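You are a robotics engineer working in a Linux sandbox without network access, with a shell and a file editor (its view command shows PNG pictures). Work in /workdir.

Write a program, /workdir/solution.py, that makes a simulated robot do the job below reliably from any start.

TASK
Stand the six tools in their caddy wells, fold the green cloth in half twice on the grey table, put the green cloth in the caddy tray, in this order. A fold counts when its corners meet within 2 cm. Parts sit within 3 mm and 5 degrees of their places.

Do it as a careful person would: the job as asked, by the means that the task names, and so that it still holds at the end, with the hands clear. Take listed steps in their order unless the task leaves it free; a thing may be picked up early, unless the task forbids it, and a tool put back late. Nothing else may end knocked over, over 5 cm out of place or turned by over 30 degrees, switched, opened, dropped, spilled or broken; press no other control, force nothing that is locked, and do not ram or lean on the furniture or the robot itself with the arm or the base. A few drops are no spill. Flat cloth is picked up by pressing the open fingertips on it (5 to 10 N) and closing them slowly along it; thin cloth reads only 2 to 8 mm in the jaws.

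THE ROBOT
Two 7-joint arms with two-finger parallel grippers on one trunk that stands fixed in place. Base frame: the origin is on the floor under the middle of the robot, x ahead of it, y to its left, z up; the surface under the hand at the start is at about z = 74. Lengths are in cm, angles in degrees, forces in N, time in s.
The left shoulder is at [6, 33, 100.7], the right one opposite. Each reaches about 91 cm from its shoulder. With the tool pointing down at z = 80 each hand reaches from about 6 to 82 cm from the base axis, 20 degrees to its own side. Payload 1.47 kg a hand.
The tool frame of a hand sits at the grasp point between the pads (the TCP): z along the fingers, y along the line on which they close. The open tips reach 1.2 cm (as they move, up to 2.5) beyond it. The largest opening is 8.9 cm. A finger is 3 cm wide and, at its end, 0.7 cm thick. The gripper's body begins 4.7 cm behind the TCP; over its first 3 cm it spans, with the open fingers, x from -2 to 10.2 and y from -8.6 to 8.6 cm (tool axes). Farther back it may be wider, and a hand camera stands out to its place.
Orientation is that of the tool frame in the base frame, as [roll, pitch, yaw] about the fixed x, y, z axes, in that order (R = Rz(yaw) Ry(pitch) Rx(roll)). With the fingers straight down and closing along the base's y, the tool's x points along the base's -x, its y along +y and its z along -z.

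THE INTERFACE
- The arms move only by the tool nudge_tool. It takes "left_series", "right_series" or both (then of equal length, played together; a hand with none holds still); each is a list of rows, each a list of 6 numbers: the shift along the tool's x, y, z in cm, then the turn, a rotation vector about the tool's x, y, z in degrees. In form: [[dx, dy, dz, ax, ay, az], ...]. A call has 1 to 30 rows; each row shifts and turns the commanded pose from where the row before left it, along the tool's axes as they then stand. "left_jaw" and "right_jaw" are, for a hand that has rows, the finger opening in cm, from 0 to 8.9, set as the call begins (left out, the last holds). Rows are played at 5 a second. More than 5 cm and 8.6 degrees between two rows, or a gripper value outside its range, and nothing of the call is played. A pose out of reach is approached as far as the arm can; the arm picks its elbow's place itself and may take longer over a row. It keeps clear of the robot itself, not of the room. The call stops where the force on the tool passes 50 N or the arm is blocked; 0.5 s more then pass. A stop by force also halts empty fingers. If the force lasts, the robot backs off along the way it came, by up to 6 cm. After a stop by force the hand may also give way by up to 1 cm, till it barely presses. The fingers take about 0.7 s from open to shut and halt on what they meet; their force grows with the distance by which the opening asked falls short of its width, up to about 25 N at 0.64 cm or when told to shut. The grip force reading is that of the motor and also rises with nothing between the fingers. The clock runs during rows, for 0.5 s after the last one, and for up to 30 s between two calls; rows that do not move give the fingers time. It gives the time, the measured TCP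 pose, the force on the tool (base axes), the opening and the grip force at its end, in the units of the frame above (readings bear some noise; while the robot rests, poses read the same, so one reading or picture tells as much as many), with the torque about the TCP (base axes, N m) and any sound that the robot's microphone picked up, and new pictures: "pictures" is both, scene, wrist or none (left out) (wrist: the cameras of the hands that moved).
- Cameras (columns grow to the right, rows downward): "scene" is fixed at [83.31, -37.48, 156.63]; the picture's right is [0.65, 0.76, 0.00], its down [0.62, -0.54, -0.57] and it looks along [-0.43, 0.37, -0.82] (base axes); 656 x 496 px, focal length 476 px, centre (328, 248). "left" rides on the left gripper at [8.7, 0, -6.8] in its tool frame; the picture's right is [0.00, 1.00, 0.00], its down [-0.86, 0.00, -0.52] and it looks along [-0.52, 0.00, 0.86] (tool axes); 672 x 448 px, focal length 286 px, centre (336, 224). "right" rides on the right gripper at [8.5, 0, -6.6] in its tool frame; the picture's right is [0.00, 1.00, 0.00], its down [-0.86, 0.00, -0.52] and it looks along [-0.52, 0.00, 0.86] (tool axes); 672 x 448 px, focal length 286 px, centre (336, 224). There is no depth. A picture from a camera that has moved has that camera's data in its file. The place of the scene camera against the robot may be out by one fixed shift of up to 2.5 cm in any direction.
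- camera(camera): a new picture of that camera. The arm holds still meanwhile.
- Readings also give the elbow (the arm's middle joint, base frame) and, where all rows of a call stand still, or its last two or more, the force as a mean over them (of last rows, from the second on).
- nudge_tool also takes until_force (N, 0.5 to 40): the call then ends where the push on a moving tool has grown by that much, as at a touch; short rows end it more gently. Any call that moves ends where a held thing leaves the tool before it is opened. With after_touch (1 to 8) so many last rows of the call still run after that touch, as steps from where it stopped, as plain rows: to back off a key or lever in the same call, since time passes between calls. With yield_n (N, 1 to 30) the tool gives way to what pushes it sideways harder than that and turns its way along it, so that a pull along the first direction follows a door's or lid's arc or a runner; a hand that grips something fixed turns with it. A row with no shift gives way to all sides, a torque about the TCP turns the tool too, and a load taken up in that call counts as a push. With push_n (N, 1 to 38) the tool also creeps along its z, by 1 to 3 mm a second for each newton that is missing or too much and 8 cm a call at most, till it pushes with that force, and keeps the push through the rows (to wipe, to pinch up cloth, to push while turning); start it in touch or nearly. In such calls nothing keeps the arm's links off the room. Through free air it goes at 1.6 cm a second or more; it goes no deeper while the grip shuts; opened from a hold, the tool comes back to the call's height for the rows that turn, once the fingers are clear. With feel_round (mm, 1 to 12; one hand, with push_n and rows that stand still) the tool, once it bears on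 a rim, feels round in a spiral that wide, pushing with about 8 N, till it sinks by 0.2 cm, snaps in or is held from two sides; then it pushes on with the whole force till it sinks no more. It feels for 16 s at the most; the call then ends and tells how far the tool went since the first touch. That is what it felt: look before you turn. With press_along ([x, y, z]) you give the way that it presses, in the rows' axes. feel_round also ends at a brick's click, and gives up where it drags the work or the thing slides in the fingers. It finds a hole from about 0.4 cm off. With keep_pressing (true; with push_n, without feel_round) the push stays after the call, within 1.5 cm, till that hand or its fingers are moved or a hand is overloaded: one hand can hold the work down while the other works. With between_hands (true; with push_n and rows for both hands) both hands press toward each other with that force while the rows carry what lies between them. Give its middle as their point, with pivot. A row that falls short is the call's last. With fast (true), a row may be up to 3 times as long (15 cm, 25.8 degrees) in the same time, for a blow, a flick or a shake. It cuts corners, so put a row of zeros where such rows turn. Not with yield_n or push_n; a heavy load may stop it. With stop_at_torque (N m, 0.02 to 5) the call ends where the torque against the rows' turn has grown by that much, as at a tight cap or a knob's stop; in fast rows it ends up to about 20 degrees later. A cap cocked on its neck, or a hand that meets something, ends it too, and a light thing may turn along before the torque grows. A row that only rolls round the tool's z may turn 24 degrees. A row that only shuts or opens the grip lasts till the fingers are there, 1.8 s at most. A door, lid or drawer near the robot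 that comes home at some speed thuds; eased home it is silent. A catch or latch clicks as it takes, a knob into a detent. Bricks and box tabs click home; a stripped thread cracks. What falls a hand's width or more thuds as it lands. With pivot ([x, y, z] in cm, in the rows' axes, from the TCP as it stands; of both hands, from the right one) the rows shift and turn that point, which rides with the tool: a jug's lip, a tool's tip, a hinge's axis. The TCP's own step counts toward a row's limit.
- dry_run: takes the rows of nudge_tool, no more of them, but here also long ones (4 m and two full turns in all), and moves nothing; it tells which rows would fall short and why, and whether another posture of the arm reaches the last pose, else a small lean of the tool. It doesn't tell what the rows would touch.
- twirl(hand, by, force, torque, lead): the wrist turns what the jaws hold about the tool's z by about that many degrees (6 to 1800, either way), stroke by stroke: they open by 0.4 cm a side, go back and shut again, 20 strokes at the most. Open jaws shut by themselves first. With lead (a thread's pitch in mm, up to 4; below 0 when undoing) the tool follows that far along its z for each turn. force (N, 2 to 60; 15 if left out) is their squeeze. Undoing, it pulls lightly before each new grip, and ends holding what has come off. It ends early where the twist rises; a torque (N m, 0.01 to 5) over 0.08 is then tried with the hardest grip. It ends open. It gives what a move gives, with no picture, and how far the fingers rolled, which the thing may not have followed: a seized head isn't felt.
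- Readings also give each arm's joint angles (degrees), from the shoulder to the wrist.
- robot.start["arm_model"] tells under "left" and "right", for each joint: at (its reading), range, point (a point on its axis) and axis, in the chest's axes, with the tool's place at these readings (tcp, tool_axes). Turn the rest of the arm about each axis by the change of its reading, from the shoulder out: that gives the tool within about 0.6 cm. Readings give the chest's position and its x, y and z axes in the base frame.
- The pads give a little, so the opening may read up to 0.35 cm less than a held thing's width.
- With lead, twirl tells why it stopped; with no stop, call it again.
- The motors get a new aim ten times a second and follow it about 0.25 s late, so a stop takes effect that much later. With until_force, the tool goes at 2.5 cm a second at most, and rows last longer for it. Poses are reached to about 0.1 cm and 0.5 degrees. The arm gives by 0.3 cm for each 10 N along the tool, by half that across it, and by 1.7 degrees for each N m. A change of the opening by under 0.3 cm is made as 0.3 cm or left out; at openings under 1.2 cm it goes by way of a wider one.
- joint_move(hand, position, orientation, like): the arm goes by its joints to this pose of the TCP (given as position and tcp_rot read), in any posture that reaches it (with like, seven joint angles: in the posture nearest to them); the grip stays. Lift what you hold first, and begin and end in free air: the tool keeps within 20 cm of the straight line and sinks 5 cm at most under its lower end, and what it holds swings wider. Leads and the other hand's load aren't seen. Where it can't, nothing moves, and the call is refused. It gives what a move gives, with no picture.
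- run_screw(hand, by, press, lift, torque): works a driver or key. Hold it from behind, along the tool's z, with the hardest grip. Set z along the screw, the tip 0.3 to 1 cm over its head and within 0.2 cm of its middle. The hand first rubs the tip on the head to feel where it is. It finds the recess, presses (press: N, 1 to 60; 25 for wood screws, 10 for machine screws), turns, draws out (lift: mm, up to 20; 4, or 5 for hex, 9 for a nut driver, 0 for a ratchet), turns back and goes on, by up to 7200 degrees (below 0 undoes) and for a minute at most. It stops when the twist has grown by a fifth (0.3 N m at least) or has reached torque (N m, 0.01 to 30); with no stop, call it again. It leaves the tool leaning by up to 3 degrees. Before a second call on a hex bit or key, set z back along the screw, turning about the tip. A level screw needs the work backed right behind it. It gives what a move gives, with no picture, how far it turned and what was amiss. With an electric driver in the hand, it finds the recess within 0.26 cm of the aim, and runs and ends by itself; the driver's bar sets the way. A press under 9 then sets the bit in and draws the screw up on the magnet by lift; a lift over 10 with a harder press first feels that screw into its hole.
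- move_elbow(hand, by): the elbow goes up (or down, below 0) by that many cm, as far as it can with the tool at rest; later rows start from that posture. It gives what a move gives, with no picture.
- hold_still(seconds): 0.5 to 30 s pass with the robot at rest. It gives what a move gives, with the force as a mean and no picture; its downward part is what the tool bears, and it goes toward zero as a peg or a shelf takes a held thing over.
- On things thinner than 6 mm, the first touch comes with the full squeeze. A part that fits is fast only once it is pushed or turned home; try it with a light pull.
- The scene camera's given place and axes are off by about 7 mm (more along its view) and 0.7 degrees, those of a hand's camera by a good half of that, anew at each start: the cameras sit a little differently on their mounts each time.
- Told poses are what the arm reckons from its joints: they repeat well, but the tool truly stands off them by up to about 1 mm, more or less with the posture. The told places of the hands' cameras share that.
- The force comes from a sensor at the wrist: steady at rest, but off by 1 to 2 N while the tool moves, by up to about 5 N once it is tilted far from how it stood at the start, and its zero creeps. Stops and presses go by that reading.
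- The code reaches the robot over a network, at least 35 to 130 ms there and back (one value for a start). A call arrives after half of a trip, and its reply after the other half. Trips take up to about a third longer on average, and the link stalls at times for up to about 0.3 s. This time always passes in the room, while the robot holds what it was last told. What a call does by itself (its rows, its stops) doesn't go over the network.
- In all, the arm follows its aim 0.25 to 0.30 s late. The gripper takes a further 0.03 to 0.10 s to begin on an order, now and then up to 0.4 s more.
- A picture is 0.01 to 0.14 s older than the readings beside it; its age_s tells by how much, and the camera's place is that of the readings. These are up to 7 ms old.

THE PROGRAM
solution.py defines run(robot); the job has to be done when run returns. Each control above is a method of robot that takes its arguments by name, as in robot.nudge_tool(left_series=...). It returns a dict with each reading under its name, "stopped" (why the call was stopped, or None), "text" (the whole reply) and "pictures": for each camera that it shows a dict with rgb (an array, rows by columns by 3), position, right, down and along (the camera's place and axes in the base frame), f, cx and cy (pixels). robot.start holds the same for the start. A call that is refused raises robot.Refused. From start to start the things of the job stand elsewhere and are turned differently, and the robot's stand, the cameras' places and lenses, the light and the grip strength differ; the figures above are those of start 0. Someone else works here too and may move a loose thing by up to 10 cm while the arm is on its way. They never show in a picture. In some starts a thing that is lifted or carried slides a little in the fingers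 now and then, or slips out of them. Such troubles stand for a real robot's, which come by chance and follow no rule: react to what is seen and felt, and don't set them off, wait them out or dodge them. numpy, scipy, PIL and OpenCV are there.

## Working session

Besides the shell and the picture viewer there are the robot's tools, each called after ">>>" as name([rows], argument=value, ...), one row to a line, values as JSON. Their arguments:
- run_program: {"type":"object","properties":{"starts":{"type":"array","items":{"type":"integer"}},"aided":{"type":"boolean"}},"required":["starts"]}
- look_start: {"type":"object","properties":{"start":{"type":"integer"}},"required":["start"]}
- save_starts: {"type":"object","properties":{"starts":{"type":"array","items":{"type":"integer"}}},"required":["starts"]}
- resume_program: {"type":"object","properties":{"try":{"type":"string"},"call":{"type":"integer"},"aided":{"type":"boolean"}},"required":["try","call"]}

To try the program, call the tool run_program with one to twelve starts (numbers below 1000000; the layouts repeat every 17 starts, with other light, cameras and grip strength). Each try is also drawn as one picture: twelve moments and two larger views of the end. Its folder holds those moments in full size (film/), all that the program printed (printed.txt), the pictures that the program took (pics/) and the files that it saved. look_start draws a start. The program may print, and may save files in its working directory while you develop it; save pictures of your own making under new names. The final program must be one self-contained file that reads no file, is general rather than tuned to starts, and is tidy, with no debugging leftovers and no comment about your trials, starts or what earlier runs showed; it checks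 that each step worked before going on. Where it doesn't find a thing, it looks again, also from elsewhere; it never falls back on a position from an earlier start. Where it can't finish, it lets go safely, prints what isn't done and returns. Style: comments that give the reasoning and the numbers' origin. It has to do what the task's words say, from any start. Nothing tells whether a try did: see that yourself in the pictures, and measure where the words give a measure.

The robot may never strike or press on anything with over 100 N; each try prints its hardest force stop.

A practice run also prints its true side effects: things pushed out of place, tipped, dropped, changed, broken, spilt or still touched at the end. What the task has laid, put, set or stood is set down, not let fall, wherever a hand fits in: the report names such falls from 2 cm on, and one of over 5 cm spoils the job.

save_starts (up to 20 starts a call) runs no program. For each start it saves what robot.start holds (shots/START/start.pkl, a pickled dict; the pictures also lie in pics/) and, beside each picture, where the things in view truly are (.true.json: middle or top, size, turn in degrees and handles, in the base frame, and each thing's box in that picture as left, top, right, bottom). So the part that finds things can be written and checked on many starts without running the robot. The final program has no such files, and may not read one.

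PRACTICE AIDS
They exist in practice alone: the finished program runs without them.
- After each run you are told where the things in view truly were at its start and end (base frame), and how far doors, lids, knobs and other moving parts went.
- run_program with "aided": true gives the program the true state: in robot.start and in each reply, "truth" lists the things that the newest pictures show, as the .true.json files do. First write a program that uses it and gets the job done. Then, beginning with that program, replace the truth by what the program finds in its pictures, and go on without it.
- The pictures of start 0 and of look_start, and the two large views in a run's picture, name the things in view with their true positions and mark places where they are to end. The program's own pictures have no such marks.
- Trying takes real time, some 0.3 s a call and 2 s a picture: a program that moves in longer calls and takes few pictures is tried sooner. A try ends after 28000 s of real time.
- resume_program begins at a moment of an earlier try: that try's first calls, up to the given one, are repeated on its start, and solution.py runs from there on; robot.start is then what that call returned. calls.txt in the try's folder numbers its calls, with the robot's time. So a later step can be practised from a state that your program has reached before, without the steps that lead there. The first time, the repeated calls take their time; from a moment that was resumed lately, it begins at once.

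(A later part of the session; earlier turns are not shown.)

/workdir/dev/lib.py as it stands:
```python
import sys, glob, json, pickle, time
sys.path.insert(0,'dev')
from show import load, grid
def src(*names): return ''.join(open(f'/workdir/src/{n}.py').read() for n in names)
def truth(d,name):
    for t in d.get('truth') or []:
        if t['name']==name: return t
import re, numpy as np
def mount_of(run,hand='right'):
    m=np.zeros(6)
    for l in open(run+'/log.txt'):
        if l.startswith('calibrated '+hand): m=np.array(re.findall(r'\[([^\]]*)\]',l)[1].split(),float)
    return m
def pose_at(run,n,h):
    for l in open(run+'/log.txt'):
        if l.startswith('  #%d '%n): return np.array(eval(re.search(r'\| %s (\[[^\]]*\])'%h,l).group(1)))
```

```bash
cd /workdir && cat src/tool_do.py src/cloth_see.py
```

```text
# ---------------------------------------------------------------------------
# Standing the tools in their wells
# ---------------------------------------------------------------------------

class ToolWork:
    def __init__(self, place):
        self.place, self.arms, self.tools = place, place.arms, place.tools
        self.hand, self.carried = "left", None

    def others(self, tool):
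        return [other for other in self.tools if other is not tool and other.foot is not None]

    def obstacles(self, tool):
        return np.vstack([np.zeros((0, 4))] + [other.balls() for other in self.others(tool)])

    def in_well(self, tool):
        return tool.sunk > 0 and dist(tool.foot[:2], self.place.caddy.well(tool.well)) < 0.5

    def take_hand(self, *points):
        """Work with the hand whose arm is about half stretched (48 cm) at the points; keep it if in doubt."""
        def strain(hand):
            return max(abs(dist(xy[:2], SHOULDER[hand][:2]) - 48) for xy in points)

        if strain(self.hand) > max(17, strain(OTHER[self.hand])):
            self.hand = OTHER[self.hand]
        self.place.park(OTHER[self.hand])
        return self.hand

    def look_down(self, xy):
        """Two views of a place, 16 cm apart, so that what one tool hides in one shows in the other."""
        hand = self.take_hand(xy)
        yaw = self.arms.pose(hand)[3]
        yaw = free_yaw(hand, xy, yaw - wrap(yaw - self.place.caddy.yaw, 90))[0]  # square to the caddy
        arm = heading(xy - SHOULDER[hand][:2])
        yaw = arm + SIDE[hand] * np.clip(SIDE[hand] * (yaw - arm), 60, 300)
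        return [self.place.look(hand, aimed(on_level(xy + aside * towards(yaw + 90), RIM), 100, yaw, off=20))
                for aside in (-8, 8)]

    def survey(self):
        """Bring the places of the caddy and of all tools up to date."""
        place = self.place
        views = self.look_down(place.caddy.middle)
        caddy = place.follow_caddy(self.hand, views)
        if caddy is None:
            place.find_caddy()
            views = self.look_down(place.caddy.middle)
            caddy = place.follow_caddy(self.hand, views)
        if caddy is None:
            raise Setback("I lost sight of the caddy")
        place.set_caddy(caddy)
        for tool in self.tools:
            self.locate(tool, views, 12)
        for side in ((0, -20), (16, -4), (-16, -4), (0, 20)):
            missing = [tool for tool in self.tools if tool.foot is None]
            if missing:
                views = self.look_down(caddy.to_base(side))
                for tool in missing:
                    self.locate(tool, views, 30)

    def locate(self, tool, views, reach):
        """Look for the tool where it was and, if it isn't there, all over the views."""
        caddy, match = self.place.caddy, Match(tool, views, self.others(tool))
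        fit = NO_FIT
        if self.in_well(tool) and match.likeness(tool.foot, UP, tool.sunk) > 0.6 * tool.usual:
            return
        if tool.stands_low():
            fit = match.upright(tool.foot[:2], caddy)
        log('  locate', tool.name, fit[0], fit[1], *DEV_truth(self, tool))  # DEV
        if tool.doubted or fit[0] < tool.usual - 0.15:
            fit = max(fit, match.search(caddy, self.place.table, reach), key=lambda fit: fit[0])
            log('  search', tool.name, *fit)  # DEV
        _, tool.foot, tool.axis = fit if fit[0] > 0.7 * tool.usual else NO_FIT
        tool.sunk = caddy.sunk(tool.foot) if tool.stands_low() else 0.0

    def grip_yaws(self, tool, hand, feet, opening):
        """A yaw at each of two places of the tool's foot, with room round the fingers, and as like as can be.

        The arm's own small errors cancel if the hand doesn't turn in between.
        """
        balls, yaws = self.obstacles(tool), SIDE[hand] * np.arange(-60, 400, 7.5)
        merits = []
        for foot in feet:
            arm = heading(foot[:2] - SHOULDER[hand][:2])
            room = np.array([hand_clearance(pose(foot, foot[2] + tool.grip, yaw), opening, balls) for yaw in yaws])
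            merits.append(np.minimum(room, 1.2) - 0.1 * np.maximum(np.abs(SIDE[hand] * (yaws - arm) - 180) - 130, 0)
                          - 0.0005 * np.abs(yaws - self.arms.pose(hand)[3]))
        merit = merits[0][:, None] + merits[1] - 0.008 * np.abs(yaws[:, None] - yaws)
        first, second = np.unravel_index(merit.argmax(), merit.shape)
        log('yaws', yaws[first], yaws[second], merits[0][first], merits[1][second])  # DEV
        return yaws[first], yaws[second]

    def low_way(self, tool, start, end):
        """The lowest way for the held tool between two poses that clears the other tools by 0.7 cm."""
        balls = self.obstacles(tool)
        grid = list(itertools.product(range(-8, 9, 2), range(-12, 10, 3)))
        vias = [(start[:2] + end[:2]) / 2, *self.place.caddy.to_base(grid)]
        vias.sort(key=lambda via: dist(start[:2], via) + dist(via, end[:2]))
        all_known = len(self.others(tool)) == len(self.tools) - 1
        for z in RIM + tool.grip + np.arange(1.5, 10 * all_known, 2.0):
            for via in vias:
                way = np.array([at_height(start, z), pose(via, z, (start[3] + end[3]) / 2), at_height(end, z)])
                poses = [a + t * (b - a) for a, b in zip(way, way[1:]) for t in np.linspace(0, 1, 12)]
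                low = balls[balls[:, 2] > z - tool.grip - 0.7]
                if all(np.all(np.linalg.norm(low[:, :2] - p[:2], axis=1) > tool.radius + 0.9)
                       and hand_clearance(p, 2 * tool.radius, balls) > 0.5 for p in poses):
                    return list(way)
        return [at_height(p, CLEAR + tool.grip) for p in (start, end)]

    def sight_well(self, tool, hand, yaw):
        """The well's middle, seen from the same pose over it as the tool will be: the camera's errors cancel."""
        place = self.place
        view = place.look(hand, pose(place.caddy.well(tool.well), CLEAR, yaw))
        for other in self.others(tool):
            other.blot(view, view.clear)
        caddy = place.follow_caddy(hand, [view])
        if caddy is None or dist(caddy.well(tool.well), place.caddy.well(tool.well)) > 0.8:
            raise Setback("the caddy isn't where it was")
        log('  well', place.caddy.well(tool.well), caddy.well(tool.well), well_middle(view, caddy, tool.well))  # DEV
        return well_middle(view, caddy, tool.well)

    def pick(self, tool, hand, yaw, opening):
        """Take the standing tool from above."""
        place, arms = self.place, self.arms
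        # Look again from above it and from round it: it may have been moved while the hand came.
        for z in (CLEAR, tool.foot[2] + tool.grip):
            p = pose(tool.foot, z, yaw)
            if z == CLEAR:
                place.go(**{hand: place.way_to(hand, p)}, jaw=opening, rest=1, look=True)
            else:
                place.go(**{hand: [at_height(p, CLEAR - 1), p]}, step=1.5, until_force=4, rest=1, look=True)
            if dist(arms.pose(hand)[:3], p[:3]) > 0.4:
                raise Setback("the hand doesn't get to the " + tool.name)
            match = Match(tool, [place.view(hand)], self.others(tool))
            likeness, foot, _ = match.adjust(tool.foot, UP, np.eye(3)[:2], sunk=tool.sunk)
            log('  pick', z, likeness, foot, foot - tool.foot, *DEV_truth(self, tool))  # DEV
            if likeness < tool.usual * (0.75 if z == CLEAR else 0.5) or dist(foot, tool.foot) > 0.7:
                raise Setback("the " + tool.name + " isn't where it was")
            if z == CLEAR:
                tool.foot = foot
        self.grasp(tool, hand)

    def grasp(self, tool, hand):
        self.arms.stay([hand], jaw=max(2 * tool.radius - 1.5, 0), pictures="wrist")
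        if not self.holding(tool, hand):
            raise Setback("the fingers missed the " + tool.name)
        self.carried = tool

    def holding(self, tool, hand):
        """The blower's rubber gives by up to 1 cm; empty fingers shut 1.5 cm further than the tool is wide."""
        return -1.25 < self.arms.gap(hand) - 2 * tool.radius < 0.2

    def in_hand(self, tool, hand, foot, along):
        """Where the last picture shows the held tool's foot (tool axes), if it has moved along that axis only."""
        R, tips = self.arms.tool_axes(hand), self.arms.pose(hand)[:3]
        match = Match(tool, [self.place.view(hand)])
        for step in (0.6, 0.2):
            likeness, found, _ = match.adjust(tips + R @ foot, -R[:, 2], [R[:, along]], step=step)
            foot = (found - tips) @ R
        log('  in hand', likeness, foot - (0, 0, tool.grip), 'tips', tips, *DEV_truth(self, tool))  # DEV
        if likeness < 0.4 or not self.holding(tool, hand):
            raise Setback("the " + tool.name + " isn't in the hand")
        return foot

    def seat(self, tool, hand, over, below):
        """Lower the tool, whose foot is `below` the fingertips, into the well under the pose `over`."""
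        arms = self.arms

        def seated():
            log('  depth', arms.pose(hand)[2] - below - FLOOR)  # DEV
            return arms.pose(hand)[2] - below < FLOOR + 0.8

        # The chamfer leads the foot in from 0.2 cm off. The light caddy would be dragged along by
        # a tool that slid on its rim, so the tool is lifted between the places that are tried.
        for shift in [np.zeros(2), *(0.25 * towards(np.array([0, 180, 60, 240, 120, 300])).T)]:
            p = pose(over[:2] + shift, RIM + below + 0.5, over[3])
            self.place.go(**{hand: [at_height(arms.pose(hand), max(arms.pose(hand)[2], p[2])), p]}, step=1)
            arms.move(**{hand: at_height(p, FLOOR + tool.grip - 0.7)}, step=0.2, until_force=3)
            if not seated():
                arms.call("nudge_tool", **{hand + "_series": [[0, 0, 0.02, 0, 0, 0]] * 10}, push_n=6, yield_n=1)
            if seated():
                return True
        return False

    def stand(self, tool):
        """Take one standing tool to its well."""
        place = self.place
        well = on_level(place.caddy.well(tool.well), FLOOR)
        hand, opening = self.take_hand(tool.foot, well), 2 * tool.radius + 1.6
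        yaws = self.grip_yaws(tool, hand, (tool.foot, well), opening)
        well[:2] = self.sight_well(tool, hand, yaws[1])
        self.pick(tool, hand, yaws[0], opening)
        foot = self.in_hand(tool, hand, np.array([0, 0, tool.grip]), along=0)
        way = self.low_way(tool, pose(tool.foot, 0, yaws[0]), pose(well, 0, yaws[1]))
        place.go(**{hand: way}, step=2, rest=1, look=True)
        below = np.clip(self.in_hand(tool, hand, foot, along=2)[2], tool.grip, tool.grip + 1.5)
        if not self.seat(tool, hand, way[-1], below):
            # It sits askew in the fingers or the caddy has moved: it goes back to where it stood.
            place.go(**{hand: [at_height(p, p[2] + below - tool.grip) for p in way[::-1]]}, step=2)
            raise Setback("the " + tool.name + " doesn't go into its well")
        tool.foot, tool.sunk, self.carried = well, RIM - FLOOR, None
        self.let_go()

    @staticmethod
    def leaning_merit(hand, p, opening, balls):
        """How good a leaning pose is for the hand and the arm, and the room round the hand there and on its way out."""
        way = [backed_off(p, by) for by in (0, 3, 7)]
        room = min(hand_clearance(q, opening, balls) for q in way)
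        outward = unit(p[:2] - SHOULDER[hand][:2])
        return (4 * min(room, 0.8) - 0.02 * np.linalg.norm(p[4:] - 30 * outward)
                - 0.1 * max(45 - yaw_room(hand, wrist(p), p[3]), 0) - max(2 - reach_left_over(hand, way[-1]), 0)
                - 0.3 * max(27 - dist(wrist(p), SHOULDER[hand]), 0)), room

    def plan_raising(self, tool, opening):
        """A hand, its grip on the tilted tool and the pose in which it stands the tool in the tray, if there's room.

        The fingers close across the tilt. The hand can't lean by more than about 65 degrees
        near the table, so the turn is shared out between the two poses.
        """
        caddy, others = self.place.caddy, self.obstacles(tool)
        top, tilt = unit(tool.axis[:2]), np.degrees(np.arccos(tool.axis[2]))
        spots = caddy.to_base(TRAY_MIDDLE + np.array(list(itertools.product((-6, 0, 6), repeat=2))))
        spots = [(spot, np.vstack([others, caddy.ground(spot)])) for spot in spots
                 if np.all(np.linalg.norm(others[:, :2] - spot, axis=1) > tool.radius + 1)]
        around, grips, plans = np.vstack([others, caddy.ground(tool.foot + tool.grip * tool.axis)]), [], []
        for hand, turn, rest, share in itertools.product(HANDS, (0, 180), (0, 25, 35, 45, 55, 65), (1, 0.7)):
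            waist, lean = tool.foot + share * tool.grip * tool.axis, tilt - rest
            grip = backed_off(pose(waist, waist[2], free_yaw(hand, waist, heading(top) + turn)[0], -lean * top), -1)
            grip[2] = max(grip[2], caddy.level(grip[:2]) + 0.15 + 1.5 * np.sin(np.radians(abs(lean))))
            merit, room = self.leaning_merit(hand, grip, opening, around)
            if -10 < lean < 60 and room > 0.15:
                grips.append((2 * merit + 3 * share, hand, turn, rest, grip))
        for merit, hand, turn, rest, grip in grips:
            foot = (tool.foot - grip[:3]) @ axes(grip)
            for (spot, balls), way in itertools.product(spots, towards(np.arange(0, 360, 30)).T):
                end = pose(spot, FLOOR, free_yaw(hand, spot, heading(way) + turn)[0], rest * way)
                end[:3] -= axes(end) @ foot
                plans.append((merit + self.leaning_merit(hand, end, opening, balls)[0], hand, grip, end))
        log('** raise', tool.name, tilt, *max(plans, key=lambda plan: plan[0], default=['none']), *DEV_truth(self, tool))  # DEV
        return max(plans, key=lambda plan: plan[0])[1:] if plans else None

    def reach_for(self, tool, hand, p, jaw):
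        """Bring the hand over a pose at the tilted tool, and see that the tool is still there."""
        place = self.place
        place.go(**{hand: place.way_to(hand, in_reach(hand, at_height(p, CLEAR + 5)))}, jaw=jaw, rest=1, look=True)
        if Match(tool, [place.view(hand)], self.others(tool)).likeness(tool.foot, tool.axis) < 0.35:
            raise Setback("the " + tool.name + " isn't where it was")
        self.arms.call("move_elbow", hand=hand, by=40)  # a leaning hand would bring the forearm down on the table

    def roll_clear(self, tool):
        """Roll a lying tool off the wall that it rests against, under the shut fingertips.

        They are 3 cm wide and go twice as far as the tool. They start behind its top, where the wall lets them.
        """
        arms, caddy = self.arms, self.place.caddy
        waist = tool.foot + 0.7 * tool.grip * tool.axis
        hand, way = self.take_hand(waist), across(unit(tool.axis[:2]))
        way *= np.sign(way @ (waist[:2] - caddy.to_base(TRAY_MIDDLE)) * caddy.outside(waist[:2]))
        top = waist[2] + tool.radius
        behind = 1.0 if top > RIM + 0.4 else tool.radius - 1.7
        yaws = [free_yaw(hand, waist, heading(way) + turn) for turn in (0, 180)]
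        p = pose(waist[:2] - behind * way, top + 1.5, max(yaws, key=lambda yaw: yaw[1])[0])
        if hand_clearance(p, 0, self.obstacles(tool)) < 0.3:
            raise Setback("there's no room to get at the " + tool.name)
        self.reach_for(tool, hand, p, jaw=0)
        self.place.go(**{hand: p}, step=1.5, until_force=3)
        arms.move(**{hand: at_height(p, top - 0.5)}, step=0.2, until_force=1.5)
        arms.move(**{hand: arms.pose(hand) + pose(2 * (behind + 1.4) * way, 0, 0)}, step=0.3, rest=2)
        self.place.go(**{hand: at_height(arms.pose(hand), CLEAR)}, step=1.5)

    def raise_up(self, tool):
        """Stand a tool that lies or leans back on its foot, in the tray."""
        place, arms, opening = self.place, self.arms, 2 * tool.radius + 1.1
        plan = self.plan_raising(tool, opening)
        if plan is None:
            self.roll_clear(tool)
            return
        self.hand, grip, end = plan
        hand, before = self.hand, backed_off(grip, 6)
        place.park(OTHER[hand])
        self.reach_for(tool, hand, before, opening)
        arms.move(**{hand: [before, grip]}, step=0.8, until_force=3)
        if dist(arms.pose(hand)[:3], grip[:3]) > 1:
            raise Setback("the hand doesn't get to the " + tool.name)
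        self.grasp(tool, hand)
        lifted = backed_off(grip, 3 * tool.axis[2])
        place.go(**{hand: [lifted] + [in_reach(hand, at_height(p, CLEAR + 5)) for p in (lifted, end)]}, step=2)
        arms.call("move_elbow", hand=hand, by=40)
        place.go(**{hand: at_height(end, end[2] + 3)}, step=2)
        tool.foot, tool.axis = on_level(end[:2] - (axes(end) @ axes(grip).T @ (grip[:3] - tool.foot))[:2], FLOOR), UP
        self.let_go()

    def let_go(self):
        """Set down what is still carried, open just enough to clear it and not its neighbours, and draw back."""
        arms, hand = self.arms, self.hand
        if self.carried and self.holding(self.carried, hand):
            arms.move(**{hand: at_height(arms.pose(hand), TABLE + 1)}, step=0.3, until_force=2.5)
        self.carried = None
        arms.stay([hand], jaw=min(arms.gap(hand) + 2, OPEN))
        back = backed_off(arms.pose(hand), 6 * (arms.pose(hand)[2] < CLEAR - 6))
        up = at_height(back, max(back[2], CLEAR + 0.1 * np.linalg.norm(back[4:])))
        arms.move(**{hand: [in_reach(hand, back, 0.5), in_reach(hand, up, 1)]}, step=2)

    def run(self):
        """Work till a survey shows every tool in its well."""
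        tries = dict.fromkeys(self.tools, 0)
        for _ in range(20):
            try:
                self.survey()
                if all(self.in_well(tool) for tool in self.tools):
                    return
                to_do = [tool for tool in self.tools if tool.foot is not None and not self.in_well(tool)]
                if to_do:
                    # A fallen tool is easier to get at once the others are out of the tray.
                    tool = min(to_do, key=lambda tool: (tries[tool] // 3, not tool.standing()))
                    tries[tool] += 1
                    log('==', tool.name)  # DEV
                    tool.doubted = True
                    (self.stand if tool.standing() else self.raise_up)(tool)
                    tool.doubted = False
            except Setback as setback:
                log('SETBACK', setback)  # DEV
                self.let_go()
                self.place.straighten(self.hand)
        raise GiveUp("out of its well: " + ", ".join(tool.name for tool in self.tools if not self.in_well(tool)))


# ---------------------------------------------------------------------------
# Seeing the cloth
# ---------------------------------------------------------------------------

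CLOTH = 31.5   # the side of the square cloth, measured lying flat
SPACING = 0.1  # cm between the points of an outline


def greenness(view):
    """About 0.33 on the cloth, 0.17 where it shines, and near 0 on grey and on teal."""
    r, g, b = cv2.split(cv2.GaussianBlur(view.rgb, (0, 0), 0.8))
    return (g - np.maximum(r, b)) / (g + 0.12)


def fit_line(points):
    middle = points.mean(axis=0)
    direction = np.linalg.svd(points - middle, full_matrices=False)[2][0]
    return middle, direction * np.sign(direction @ (points[-1] - points[0]))


def crossing(a, u, b, v):
    return a + u * ((b - a) @ across(v)) / (u @ across(v))


class Corner:
    """A jutting point of the cloth's outline, with the two edges that run from it."""

    def __init__(self, outline, index):
        lines, wobble = [], 0.0
        for way in (1, -1):
            # Each edge is taken from 0.4 to 2.6 cm off the tip, which is rounded in the picture.
            arm = outline.points[(index + way * np.arange(4, 26)) % len(outline.points)]
            middle, direction = fit_line(arm)
            wobble = max(wobble, np.std((arm - middle) @ across(direction)))
            lines.append((middle, direction))
        (_, first), (_, second) = lines
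        self.angle, self.inward = np.degrees(np.arccos(np.clip(first @ second, -1, 1))), unit(first + second)
        self.index, self.point = index, outline.points[index]
        meeting = crossing(*lines[0], *lines[1]) if 25 < self.angle < 150 else self.point
        blunt = dist(meeting, self.point)
        if blunt < 0.5:
            self.point = meeting
        # A corner of the cloth itself that lies flat is square, sharp and straight-edged;
        # what a fold makes of the outline seldom is all three. Under 1 is a sure one.
        self.doubt = np.linalg.norm([(self.angle - 90) / 9, blunt / 0.55, wobble / 0.06])


class Box:
    """A rectangle round an outline's points, leaving out the few that jut most. Its length lies along `way`."""

    def __init__(self, points, way):
        self.way, self.axes = way, np.array([way, across(way)])
        low, high = np.percentile(points @ self.axes.T, (7, 93), axis=0)
        self.middle, self.size = (low + high) / 2 @ self.axes, high - low
        self.length, self.width = self.size
        self.points = (points - self.middle) @ self.axes.T
        self.off = np.abs((np.abs(self.points) - self.size / 2).max(axis=1))
        self.misfit = self.off.max()

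    def to_base(self, local):
        return self.middle + np.asarray(local, float) @ self.axes

    def edge(self, axis, end, round_about, within, at=None):
        """Where the outline truly crosses that axis at one end (1 or -1), by a line through a stretch of it."""
        out, along = self.points[:, axis], self.points[:, 1 - axis]
        stretch = (end * out > 0) & (np.abs(along - round_about) < within)
        return np.polyval(np.polyfit(along[stretch], out[stretch], 1), round_about if at is None else at)

    def corner(self, *ends):
        """Where the two sides at a corner would meet, and how blunt it is: by its distance from there or its width."""
        at = np.array(ends) * self.size / 2
        meeting = np.array([self.edge(k, ends[k], at[1 - k] - 6 * ends[1 - k], 3, at[1 - k]) for k in (0, 1)])
        # Within 0.6 cm of its tip a sharp corner looks about 1.7 cm wide, a dog-eared one 3 cm or more.
        out = self.points @ unit(ends)
        width = np.ptp(self.points[out > out.max() - 0.6] @ across(unit(ends)))
        return meeting, max(np.linalg.norm(self.points - meeting, axis=1).min(), width - 1.7)

    def corners(self):
        """The four corners in turn, how blunt each is, and the side from each to the next; the first is the back."""
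        corners, blunt = map(np.array, zip(*(self.corner(*ends) for ends in ((-1, -1), (-1, 1), (1, 1), (1, -1)))))
        return corners, blunt, np.linalg.norm(corners - np.roll(corners, -1, axis=0), axis=1)


class Outline:
    """The edge of the largest green patch in a view, as it lies on the level z."""

    def __init__(self, view, z):
        self.view, self.z = view, z
        self.green = greenness(view)
        fine = cv2.resize(self.green, None, fx=3, fy=3, interpolation=cv2.INTER_LINEAR) > 0.14
        contours = cv2.findContours(fine.astype(np.uint8), cv2.RETR_EXTERNAL, cv2.CHAIN_APPROX_NONE)[0]
        self.area, self.corners, self.whole = 0.0, [], False
        if not contours or max(map(cv2.contourArea, contours)) < 9 * 300:
            return
        points = view.on_plane((max(contours, key=cv2.contourArea)[:, 0] - 1) / 3, z)
        points = ndimage.gaussian_filter1d(points, 2.0, axis=0, mode="wrap")
        run = np.r_[0, np.cumsum(np.linalg.norm(np.diff(points, axis=0), axis=1))]
        self.points = np.column_stack([np.interp(np.arange(0, run[-1], SPACING), run, c) for c in points.T])
        x, y = self.points.T
        self.area = (x @ np.roll(y, -1) - y @ np.roll(x, -1)) / 2
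        if self.area < 0:
            self.points, self.area = self.points[::-1], -self.area
        self.middle = (self.points.min(axis=0) + self.points.max(axis=0)) / 2
        moments = cv2.moments(self.points.astype(np.float32))
        self.centre = np.array([moments["m10"], moments["m01"]]) / moments["m00"]

        # The edge isn't the cloth's own at the picture's border or beside the black fingers.
        pixels = view.pixels(on_level(self.points, z))
        black = (cv2.blur(view.rgb.max(axis=2), (3, 3)) < 0.3) & (self.green < 0.1)
        black = cv2.morphologyEx(black.astype(np.uint8), cv2.MORPH_OPEN, np.ones((5, 5)))
        seen = view.inside(pixels) & (sample(cv2.dilate(black, np.ones((9, 9))), pixels) == 0)
        self.whole = seen.mean() > 0.99

        ahead = np.roll(self.points, -18, axis=0) - self.points
        behind = self.points - np.roll(self.points, 18, axis=0)
        bend = wrap(heading(ahead.T) - heading(behind.T))
        clear = ndimage.minimum_filter1d(seen, 31, mode="wrap")
        peaks = (bend == ndimage.maximum_filter1d(bend, 31, mode="wrap")) & (bend > 35) & clear
        self.corners = [Corner(self, i) for i in np.flatnonzero(peaks)]

    def covers(self, points):
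        """For each point on the table, whether the cloth lies there."""
        return sample(self.green, self.view.pixels(on_level(points, self.z))) > 0.14

    def agreement(self, other, point):
        """The share of the spots round the point on which both outlines agree, of those that the other's view shows."""
        spots = point + np.array(list(itertools.product(np.arange(-4, 4.1, 0.5), repeat=2)))
        pixels = other.view.pixels(on_level(spots, self.z))
        spots = spots[other.view.inside(pixels) & (sample(other.view.clear, pixels) > 0.5)]
        return np.mean(self.covers(spots) == other.covers(spots))

    def between(self, a, b):
        """The edge from one corner to another, the shorter way round, and the way into the cloth from it."""
        steps = int(wrap(b.index - a.index, len(self.points)))
        edge = self.points[(a.index + np.sign(steps) * np.arange(abs(steps))) % len(self.points)]
        return edge, np.sign(steps) * across(unit(b.point - a.point))

    def box(self, way):
        """The rectangle that fits the edge best, with its first axis about along `way`."""
        boxes = [Box(self.points, towards(heading(way) + turn)) for turn in np.arange(-44, 45, 4)]
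        rough = min(boxes, key=lambda box: box.off.mean()).way
        boxes = [Box(self.points, towards(heading(rough) + turn)) for turn in np.arange(-3, 3.1, 0.5)]
        return min(boxes, key=lambda box: box.off.mean())
```

```bash
cd /workdir && (timeout 250 python3 dev/mock.py '052_start20[1345]' 2>&1 | tail -20); cat dev/t_raise.py; (timeout 200 python3 dev/t_raise.py 2>&1 | tail -20)
```

```text
052_start201 85 f0 > 0 34s; 052_start201 112 f0 > 0 37s; 052_start201 133 f0 > 0 15s; 052_start201 152 f0 > 0 15s; 052_start201 160 f0 > 0 15s; 052_start201 186 f0 > 0 37s; 052_start201 205 f0 > 1 25s; 052_start201 223 f1 > 1 14s; 052_start201 234 f1 > 1 11s; 052_start201 246 f2 > 0 19s; 052_start201 254 f0 > 0 35s; 052_start201 272 f0 > 0 36s; 052_start201 293 f0 > 0 35s; 052_start201 312 f0 > 0 37s; 052_start201 330 f0 > 0 36s; 052_start201 349 f0 > 0 36s; 052_start201 368 f0 > 1 25s; 052_start201 386 f1 > 0 36s; 052_start201 393 f1 > 2 21s; 052_start201 405 f2 > 0 18s; 052_start201 412 f2 > 2 10s; 
052_start203 84 f0 > 0 34s; 052_start203 102 f0 > 0 34s; 052_start203 122 f0 > 0 36s; 052_start203 141 f0 > 1 25s; 052_start203 159 f1 > 1 14s; 052_start203 170 f1 > 1 11s; 052_start203 182 f2 > 2 11s; 052_start203 189 f2 > 2 10s; 052_start203 196 f2 > 2 10s; 052_start203 216 f2 > 2 0s; 
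052_start204 86 f0 > 0 35s; 052_start204 105 f0 > 0 36s; 052_start204 124 f0 > 1 25s; 052_start204 142 f1 > 1 14s; 052_start204 153 f1 > 2 21s; 052_start204 165 f2 > 2 11s; 052_start204 174 f2 > 2 10s; 052_start204 193 f2 > 2 0s; 
052_start205 87 f0 > 0 35s; 052_start205 111 f0 > 0 13s; 052_start205 129 f0 > 0 36s; 052_start205 148 f0 > 0 37s; 052_start205 155 f0 > 0 36s; 052_start205 176 f0 > 0 13s; 052_start205 184 f0 > 0 13s; 052_start205 210 f0 > 0 36s; 052_start205 229 f0 > 1 26s; 052_start205 248 f0 > 0 13s; 052_start205 267 f0 > 1 26s; 052_start205 285 f1 > 1 13s; 052_start205 298 f1 > 1 11s; 052_start205 307 f1 > 2 21s; 052_start205 319 f2 > 2 11s; 052_start205 326 f2 > 2 10s; 052_start205 333 f2 > 2 10s; 052_start205 354 f2 > 2 0s; 
from lib import *
exec(src('motion','view','caddy','tool_see','cloth_see','work','tool_do'))
np.set_printoptions(precision=1, suppress=True, linewidth=200); log=lambda *a: print(*[round(x,1) if isinstance(x,float) else x for x in a]); DEV_truth=lambda *a:()
rng=np.random.default_rng(0)
for k,pl in sorted(pickle.load(open('dev/places.pkl','rb')).items()):
    place=Workplace(type('R',(),{'start':{}})); place.caddy=Caddy(pl)
    for t in place.tools: t.foot=on_level(place.caddy.well(t.well),FLOOR)
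    t=place.tools[k%6]; t.axis=on_level(towards(rng.uniform(0,360)),0.); t.foot=on_level(place.caddy.to_base(TRAY_MIDDLE+rng.uniform(-4,4,2)),FLOOR+t.radius)-t.axis*t.length/2
    t0=time.time(); ToolWork(place).plan_raising(t,2*t.radius+1.4); print('   %.1fs'%(time.time()-t0))
** raise screen spray 90.0 10.1 left [ 47.6  13.8  75.2 224.7 -17.8 -17.6] [ 56.4  18.7  78.4 150.   56.3 -32.5]
   3.2s
** raise air blower 90.0 none
   0.2s
** raise lens fluid bottle 90.0 9.8 left [ 41.6   4.2  75.2 173.1 -24.8   3. ] [ 49.6   1.7  76.7 150.   56.3 -32.5]
   3.3s
** raise red lens brush 90.0 11.4 right [  35.5    7.    75.6 -112.2   17.    41.7] [30.6  9.6 77.1 30.  39.  22.5]
   3.2s
** raise swab tube 90.0 11.0 right [  47.8   11.7   75.6 -100.3    8.    44.3] [  44.9   16.9   78.3 -270.     0.    45. ]
   3.4s
** raise putty pot 90.0 2.2 left [ 45.3   3.8  76.  174.9  24.9  -2.2] [37.1 -1.3 76.   0.  65.   0. ]
   0.9s
** raise screen spray 90.0 11.1 left [ 44.4   9.5  75.6 128.8  28.2 -35.1] [ 46.9   1.   78.1 270.   -0.  -45. ]
   3.9s
** raise air blower 90.0 11.1 right [  45.5   19.7   75.7 -146.1   37.3   25.1] [49.3 19.  77.8  0.  45.   0. ]
   5.2s
** raise lens fluid bottle 90.0 7.1 right [ 39.3  21.2  75.2 -39.5 -19.3  15.9] [34.5 14.6 76.7 30.  56.3 32.5]
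   2.0s
** raise red lens brush 90.0 9.1 left [ 40.   10.9  75.2 210.2 -21.6 -12.6] [ 50.7  16.6  76.4 180.   65.    0. ]
   3.9s
```

```bash
cd /workdir && cat dev/t_search.py | head -40; (timeout 300 python3 dev/t_search.py '051_start6' 1 2>&1 | tail -20); cat dev/m_tip.py; cat dev/logger.py
```

```text
"""run the search on recorded surveys"""
from lib import *
exec(src('motion','view','caddy','tool_see','cloth_see','work','tool_do'))
import os
np.set_printoptions(precision=2, suppress=True, linewidth=200); log=print if os.environ.get('V') else (lambda *a:None)
def view_of(run,n):
    d=load(f'{run}/r{n:03d}.pkl'); h=list(d['pictures'])[0]
    a=Arms(type('R',(),{'start':d})); v=View(d['pictures'][h],mount_of(run,h)); v.hide_fingers(a.pose(h)[:3],a.tool_axes(h),a.gap(h)); return v,d
def surveys(run):
    calls=[]; L=open(run+'/log.txt').read().split('\n')
    for i,l in enumerate(L):
        if l.startswith('  #'): calls.append(int(l.split()[0][1:]))
        if l.startswith('calibrated'): near,left=map(float,l.split()[-2:])
        if l.startswith('follow') and L[i+1].startswith('  locate'):
            yield calls[-2:],Caddy(np.array(re.findall(r'\[([^\]]*)\]',l)[0].split(),float)),near,left
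if __name__=='__main__':
  for run in sorted(glob.glob('runs/'+sys.argv[1])):
    for k,(ns,caddy,near,left) in enumerate(surveys(run)):
        if len(sys.argv)>2 and str(k) not in sys.argv[2].split(','): continue
        vd=[view_of(run,n) for n in ns]; views=[v for v,_ in vd]; table=Table(); table.near,table.left=near,left
        tools=the_tools(); out=[]; t0=time.time()
        for tool in tools:
            T=truth(vd[1][1],tool.name) or truth(vd[0][1],tool.name)
            l,foot,axis=Match(tool,views,[o for o in tools if o.foot is not None]).search(caddy,table,12)
            if l>0.7*tool.usual: tool.foot,tool.axis=foot,axis; tool.sunk=caddy.sunk(foot) if tool.stands_low() else 0
            if T and foot is not None:
                e=foot+axis*tool.length/2-T['centre']; tilt=np.degrees(np.arccos(axis[2]))
                if np.linalg.norm(e)>0.6 or T['tilt']>3 or tilt>0 or l<tool.usual-.1: out.append('%s l%.2f e%s tilt %.0f/%s'%(tool.name[-6:],l-tool.usual,e,tilt,T['tilt']))
            else: out.append(tool.name+' none')
        print(run[5:],k,ns,'%.1fs'%(time.time()-t0),'; '.join(out))
051_start6 1 [22, 23] 1.9s  spray l-0.06 e[ 0.02 -0.01  0.04] tilt 80/80

def tip_over(work, tool, rng):
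    place, arms = work.place, work.arms
    free = [place.caddy.to_base(TRAY_MIDDLE + rng.uniform(-6, 6, 2)) for _ in range(30)]
    free = [s for s in free if min(dist(s, o.foot[:2]) - o.radius for o in work.others(tool)) > 3.5]
    spot = on_level(free[0] if tool.sunk else tool.foot[:2], FLOOR)
    hand, opening = work.take_hand(tool.foot, spot), 2 * tool.radius + 1.6
    yaws = work.grip_yaws(tool, hand, (tool.foot, spot), opening)
    work.pick(tool, hand, yaws[0], opening)
    if tool.sunk: place.go(**{hand: work.low_way(tool, pose(tool.foot, 0, yaws[0]), pose(spot, 0, yaws[1]))}, step=2)
    p = arms.pose(hand); big = tool.radius > 1.9
    place.go(**{hand: pose(p, FLOOR + tool.grip + 1.5 + 1.5 * big, p[3], -(55 if tool.well == 5 else 40 if big else 27) * towards(p[3]) * -1)}, step=2)
    arms.stay([hand], 3, jaw=opening + 0.5); work.carried = None
    work.let_go(); tool.sunk = 0.0; tool.foot = spot
    log('** tipped', tool.name)
def run(robot):
    try:
        place = Workplace(Logged(robot)); place.get_ready(); work = ToolWork(place); work.survey()
        k = int(round(robot.start['left_position'][0] * 100)); rng = np.random.default_rng(k); survey = work.survey
        def limited():
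            if place.arms.time() > 370: raise GiveUp('time')
            survey()
        work.survey = limited
        for j in (0, 3, 1):
            if j and place.arms.time() > 300: break
            try: tip_over(work, place.tools[(k + j) % 6], rng)
            except Setback as e: log('SETBACK in tipping', e); work.let_go()
            work.run(); log('** TOOLS DONE', place.arms.time())
    except (GiveUp, Setback) as e: log('END', e)
    except Exception as e:
        import traceback; log('CRASH', traceback.format_exc()); print('CRASH', e)

import time as _time, pickle as _pickle
np.set_printoptions(precision=2, suppress=True, linewidth=200)
_logf = open('log.txt', 'w', buffering=1)
def log(*a): print(*a, file=_logf)
class Logged:
    """development only: logs every call, keeps the pictures"""
    def __init__(s, robot):
        s._r = robot; s.start = robot.start; s.Refused = robot.Refused; s.n = 0; s.tr = robot.start.get('truth', []); s.last = robot.start
        s.t0 = _time.time()
    def truth(s, name):
        for t in s.tr:
            if t['name'] == name: return t
    def __getattr__(s, name):
        def f(**a):
            t = _time.time()
            r = getattr(s._r, name)(**a)
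            s.n += 1
            if 'truth' in r: s.tr = r['truth']
            if 'left_position' in r: s.last = r
            hs = [h for h in ('left', 'right') if h + '_series' in a or a.get('hand') == h]
            o = ' '.join('%s=%s' % (k, v) for k, v in a.items() if not k.endswith('series') and k != 'pictures')
            st = (r.get('stopped') or '')
            st = 'TOUCH' if 'as much as was asked' in st else st[:90]
            log('  #%d %s w%.0f t%s %s %s' % (s.n, name[:5], _time.time() - s.t0, r.get('time_s'), o, st),
                  *['| %s %s %s F%s g%s %s j7 %s' % (h[0], np.round(Arms.pose(type('A', (Arms,), {'reading': r, '__init__': lambda s: None})(), h), 2).tolist(), len(a.get(h + '_series', [])), r.get(h + '_force'), r.get(h + '_finger_gap'), r.get(h + '_grip_force'), r[h + '_joint angles'][6]) for h in hs if h + '_position' in r])
            known = ('left_', 'right_', 'chest', 'time_s', 'left joints', 'right joints', 'stopped in', 'stops so far')
            for l in r['text'].split('\n'):
                if not l.startswith(known) and l != 'taken': log('      >', l[:260])
            if r.get('pictures'):
                d = {k: v for k, v in s.last.items() if k not in ('pictures', 'text')}
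                d['truth'] = s.tr
                d['pictures'] = {c: {**p, 'rgb': cv2.imencode('.png', np.ascontiguousarray(p['rgb'][..., ::-1]))[1]} for c, p in r['pictures'].items()}
                _pickle.dump(d, open('r%03d.pkl' % s.n, 'wb'))
                c = s.truth('green cloth')
                if c: log('      cloth', c.get('own_corners'), c.get('lies_open'), c.get('top_z'))
            return r
        return f
def DEV_truth(s, tool):
    t = s.arms.robot.truth(tool.name)
    return ('T', t['centre'], t['tilt']) if t else ()
def DEV_corners(s):
    t = s.arms.robot.truth('green cloth')
    return np.array(t['own_corners']) if t else None
def DEV_square(s, middle, way):
    c = DEV_corners(s)
    if c is None: return ()
    l = (c[:, :2] - middle) @ np.array([way, across(way)]).T
    return 'in', np.round(np.c_[15.3 - np.abs(l), c[:, 2] - 74.1], 1).tolist()
def DEV_pinch(s, poses):
    c = DEV_corners(s)
    if c is None: return
    for h, p in poses.items():
        d = np.linalg.norm(c[:, :2] - p[:2], axis=1); k = d.argmin()
        log('  PINCH', h[0], 'ABCD'[k], '%.1f' % d[k], 'closing off diag %.0f' % abs(wrap(p[3] + 90 - heading(p[:2] - c[k, :2]), 180)), 'lean %.0f' % np.linalg.norm(p[4:]))
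def DEV_meet(s):
    c = DEV_corners(s)
    if c is None: return ''
    d = np.linalg.norm(c[:, None] - c, axis=2)
    return 'MEET ' + str(np.round(np.sort(d[np.triu_indices(4, 1)]), 1).tolist())
def DEV_state(s, outline, box):
    c = DEV_corners(s); extra = []
    if s.folds:
        extra = [np.array([box.length, box.width, box.misfit]), DEV_meet(s), s.place.caddy.to_own(box.middle)]
        if c is not None:
            l = np.c_[(c[:, :2] - box.middle) @ box.axes.T, c[:, 2] - TABLE]
            log('  corners', np.round(l[np.argsort(-l[:, 2])], 1).tolist())
    if c is not None and not s.folds and outline.area > 850:
        # how far each true corner is from where a square through the others would put it
        try:
            ideal = [box.corner(*e) for e in ((-1, -1), (-1, 1), (1, 1), (1, -1))]
            pts = np.array([box.to_base(m) for m, _ in ideal])
            log('  ears', *['%s%.1f/%.1f%s' % ('ABCD'[k], np.linalg.norm(pts - c[k, :2], axis=1).min(), ideal[np.linalg.norm(pts - c[k, :2], axis=1).argmin()][1], '^%.1f' % (c[k, 2] - 74.1) if c[k, 2] > 74.25 else '') for k in range(4)])
        except Exception: pass
    log('== %s' % ('spread', 'fold1', 'fold2')[s.folds], round(outline.area), *extra, s.arms.robot.n)
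def DEV_shot(s, label):
    s.arms.stay(['right'], 1, pictures='wrist'); c = DEV_corners(s)
    if c is not None: log('**', label, s.arms.gap('right'), DEV_meet(s), np.round(c - s.arms.pose('right')[:3], 1).tolist(), s.arms.reading['right_joint angles'], s.arms.robot.n)
def DEV_aim(s, ends):
    C = DEV_corners(s)
    if C is None: return
    line = ends[1] - ends[0]; a, b = (C[:, :2] - np.mean(ends, axis=0)) @ line, (C[:, :2] - np.mean(ends, axis=0)) @ across(line)
    pairs = [(int(np.argmax(k * a + b)), int(np.argmax(k * a - b))) for k in (-1, 1)]
    log('** aim1', *['%.1f' % ((e - C[list(p), :2].mean(0)) @ across(unit(line))) for e, p in zip(ends, pairs)])
def DEV_layers(s, box):
    c = DEV_corners(s)
    if c is None: return ''
    l = np.c_[(c[:, :2] - box.middle) @ box.axes.T, c[:, 2] - TABLE]; l = l[np.argsort(-l[:, 2])]
    if s.folds == 2: return ' '.join(str(np.round(p - l[3], 1)) for p in l[:3]) + ' max ' + DEV_meet(s).split()[-1][:-1]
    return ' '.join(str(np.round(p[0] - p[-1], 1)) for p in (l[l[:, 1] > 0], l[l[:, 1] < 0]) if len(p))
```

```bash
cd /workdir && for f in motion view caddy tool_see work tool_do cloth_see main; do diff -u src_052/$f.py src/$f.py; done | head -330
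```

```text
--- src_052/motion.py	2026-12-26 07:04:28.606072062 +0000
+++ src/motion.py	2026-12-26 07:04:57.034381035 +0000
@@ -1,3 +1,9 @@
+"""Stand six tools in their caddy wells, fold the green cloth twice and lay it in the caddy's tray.
+
+All is found with the hand cameras, which are first calibrated on the caddy. Both parts of the
+job are loops that look at the work, do what it needs next and look again, so that a slip or a
+thing that was moved is put right by the next round. Lengths are in cm, angles in degrees.
+"""
 import contextlib
 import itertools
 
--- src_052/caddy.py	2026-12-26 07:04:28.605912232 +0000
+++ src/caddy.py	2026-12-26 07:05:32.853619045 +0000
@@ -167,6 +167,7 @@
     points = caddy.edges()[0][which][own]
 
     def misses(shift):
-        return np.r_[((view.pixels(points + on_level(shift, 0.0)) - found[own]) * sideways[own]).sum(axis=1), shift / 0.2]
+        off = view.pixels(points + on_level(shift, 0.0)) - found[own]
+        return np.r_[(off * sideways[own]).sum(axis=1), shift / 0.2]
 
     return caddy.well(index) + least_squares(misses, np.zeros(2), loss="soft_l1", f_scale=0.3).x
--- src_052/tool_see.py	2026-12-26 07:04:28.605999982 +0000
+++ src/tool_see.py	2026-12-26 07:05:32.871714608 +0000
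@@ -154,8 +154,9 @@
         """The best fit of the tool near that pose, free to lean or lie any way with its lowest point on the ground."""
         def afloat(foot, axis):
             middles = foot + np.outer(self.tool.heights, axis)
-            lowest = np.argmin(lows := middles[:, 2] - self.tool.radii * np.linalg.norm(axis[:2]))
-            return 0.1 * abs(lows[lowest] - caddy.level(middles[lowest, :2])) * (not caddy.on_block(middles[lowest, :2]))
+            lows = middles[:, 2] - self.tool.radii * np.linalg.norm(axis[:2])
+            xy = middles[lows.argmin(), :2]
+            return 0.0 if caddy.on_block(xy) else 0.1 * abs(lows.min() - caddy.level(xy))
 
         for step in (1.0, 0.3):
             side = unit(np.cross(UP, axis + (0.01, 0, 0)))
--- src_052/work.py	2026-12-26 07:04:28.606091022 +0000
+++ src/work.py	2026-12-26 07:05:32.872512319 +0000
@@ -43,10 +43,10 @@
         R = axes(p)
         like = [heading(p[:2] - SHOULDER[hand][:2]), 0, 0, 110, 0, 75, SIDE[hand] * (p[3] - middle_yaw(hand, p))]
         try:
-            self.arms.call("joint_move", hand=hand, position=(p[:3] - TIP * R[:, 2]).tolist(), like=[float(a) for a in like],
-                           orientation=Rotation.from_matrix(R).as_euler("xyz", degrees=True).tolist())
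-        except Setback as refusal:
-            log('** refused', refusal)  # DEV
+            self.arms.call("joint_move", hand=hand, position=(p[:3] - TIP * R[:, 2]).tolist(),
+                           orientation=Rotation.from_matrix(R).as_euler("xyz", degrees=True).tolist(),
+                           like=[float(angle) for angle in like])
+        except Setback:
             self.go(**{hand: p}, step=3)
 
     def raise_elbow(self, hand):
--- src_052/tool_do.py	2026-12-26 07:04:28.606157912 +0000
+++ src/tool_do.py	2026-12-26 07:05:32.871077428 +0000
@@ -31,7 +31,8 @@
     def look_down(self, xy):
         """Two views of a place, 16 cm apart, so that what one tool hides in one shows in the other."""
         hand = self.take_hand(xy)
-        yaw = free_yaw(hand, xy, self.place.caddy.yaw + 90 * round((self.arms.pose(hand)[3] - self.place.caddy.yaw) / 90))[0]
+        yaw = self.arms.pose(hand)[3]
+        yaw = free_yaw(hand, xy, yaw - wrap(yaw - self.place.caddy.yaw, 90))[0]  # square to the caddy
         arm = heading(xy - SHOULDER[hand][:2])
         yaw = arm + SIDE[hand] * np.clip(SIDE[hand] * (yaw - arm), 60, 300)
         return [self.place.look(hand, aimed(on_level(xy + aside * towards(yaw + 90), RIM), 100, yaw, off=20))
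@@ -93,7 +94,8 @@
     def low_way(self, tool, start, end):
         """The lowest way for the held tool between two poses that clears the other tools by 0.7 cm."""
         balls = self.obstacles(tool)
-        vias = [(start[:2] + end[:2]) / 2] + [self.place.caddy.to_base((u, w)) for u in range(-8, 9, 2) for w in range(-12, 10, 3)]
+        grid = list(itertools.product(range(-8, 9, 2), range(-12, 10, 3)))
+        vias = [(start[:2] + end[:2]) / 2, *self.place.caddy.to_base(grid)]
         vias.sort(key=lambda via: dist(start[:2], via) + dist(via, end[:2]))
         all_known = len(self.others(tool)) == len(self.tools) - 1
         for z in RIM + tool.grip + np.arange(1.5, 10 * all_known, 2.0):
@@ -183,7 +185,7 @@
 
     def stand(self, tool):
         """Take one standing tool to its well."""
-        place, arms = self.place, self.arms
+        place = self.place
         well = on_level(place.caddy.well(tool.well), FLOOR)
         hand, opening = self.take_hand(tool.foot, well), 2 * tool.radius + 1.6
         yaws = self.grip_yaws(tool, hand, (tool.foot, well), opening)
--- src_052/cloth_see.py	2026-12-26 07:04:28.605817362 +0000
+++ src/cloth_see.py	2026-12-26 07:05:32.853018765 +0000
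@@ -28,19 +28,15 @@
     """A jutting point of the cloth's outline, with the two edges that run from it."""
 
     def __init__(self, outline, index):
-        steps = np.arange(int(36 / SPACING))
-        count = len(outline.points)
-        lines, self.lengths, wobble = [], [], 0.0
+        lines, wobble = [], 0.0
         for way in (1, -1):
-            arm = outline.points[(index + way * steps) % count]
-            seen = outline.seen[(index + way * steps) % count]
-            middle, direction = fit_line(arm[4:26])
-            wobble = max(wobble, np.std((arm[4:26] - middle) @ across(direction)))
+            # Each edge is taken from 0.4 to 2.6 cm off the tip, which is rounded in the picture.
+            arm = outline.points[(index + way * np.arange(4, 26)) % len(outline.points)]
+            middle, direction = fit_line(arm)
+            wobble = max(wobble, np.std((arm - middle) @ across(direction)))
             lines.append((middle, direction))
-            self.lengths.append(self._straight_length(arm, seen))
-        self.edges = [direction for _, direction in lines]
-        self.angle = np.degrees(np.arccos(np.clip(self.edges[0] @ self.edges[1], -1, 1)))
-        self.inward = unit(self.edges[0] + self.edges[1])
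+        (_, first), (_, second) = lines
+        self.angle, self.inward = np.degrees(np.arccos(np.clip(first @ second, -1, 1))), unit(first + second)
         self.index, self.point = index, outline.points[index]
         meeting = crossing(*lines[0], *lines[1]) if 25 < self.angle < 150 else self.point
         blunt = dist(meeting, self.point)
@@ -50,17 +46,6 @@
         # what a fold makes of the outline seldom is all three. Under 1 is a sure one.
         self.doubt = np.linalg.norm([(self.angle - 90) / 9, blunt / 0.55, wobble / 0.06])
 
-    @staticmethod
-    def _straight_length(arm, seen):
-        """How far the outline runs on without a bend."""
-        end = 10
-        while end + 5 < len(arm) and seen[end:end + 5].all():
-            chord = arm[end + 5] - arm[3]
-            if np.abs((arm[3:end + 5] - arm[3]) @ across(unit(chord))).max() > 0.12 + 0.028 * np.linalg.norm(chord):
-                break
-            end += 5
-        return dist(arm[end], arm[0])
-
 
 class Box:
     """A rectangle round an outline's points, leaving out the few that jut most. Its length lies along `way`."""
@@ -125,13 +110,13 @@
         pixels = view.pixels(on_level(self.points, z))
         black = (cv2.blur(view.rgb.max(axis=2), (3, 3)) < 0.3) & (self.green < 0.1)
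         black = cv2.morphologyEx(black.astype(np.uint8), cv2.MORPH_OPEN, np.ones((5, 5)))
-        self.seen = view.inside(pixels) & (sample(cv2.dilate(black, np.ones((9, 9))), pixels) == 0)
-        self.whole = self.seen.mean() > 0.99
+        seen = view.inside(pixels) & (sample(cv2.dilate(black, np.ones((9, 9))), pixels) == 0)
+        self.whole = seen.mean() > 0.99
 
         ahead = np.roll(self.points, -18, axis=0) - self.points
         behind = self.points - np.roll(self.points, 18, axis=0)
         bend = wrap(heading(ahead.T) - heading(behind.T))
-        clear = ndimage.minimum_filter1d(self.seen, 31, mode="wrap")
+        clear = ndimage.minimum_filter1d(seen, 31, mode="wrap")
         peaks = (bend == ndimage.maximum_filter1d(bend, 31, mode="wrap")) & (bend > 35) & clear
         self.corners = [Corner(self, i) for i in np.flatnonzero(peaks)]
 
@@ -140,7 +125,7 @@
         return sample(self.green, self.view.pixels(on_level(points, self.z))) > 0.14
 
     def agreement(self, other, point):
-        """The share of the spots round the point, as far as the other outline's view shows them, on which both agree."""
+        """The share of the spots round the point on which both outlines agree, of those that the other's view shows."""
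         spots = point + np.array(list(itertools.product(np.arange(-4, 4.1, 0.5), repeat=2)))
         pixels = other.view.pixels(on_level(spots, self.z))
         spots = spots[other.view.inside(pixels) & (sample(other.view.clear, pixels) > 0.5)]
```

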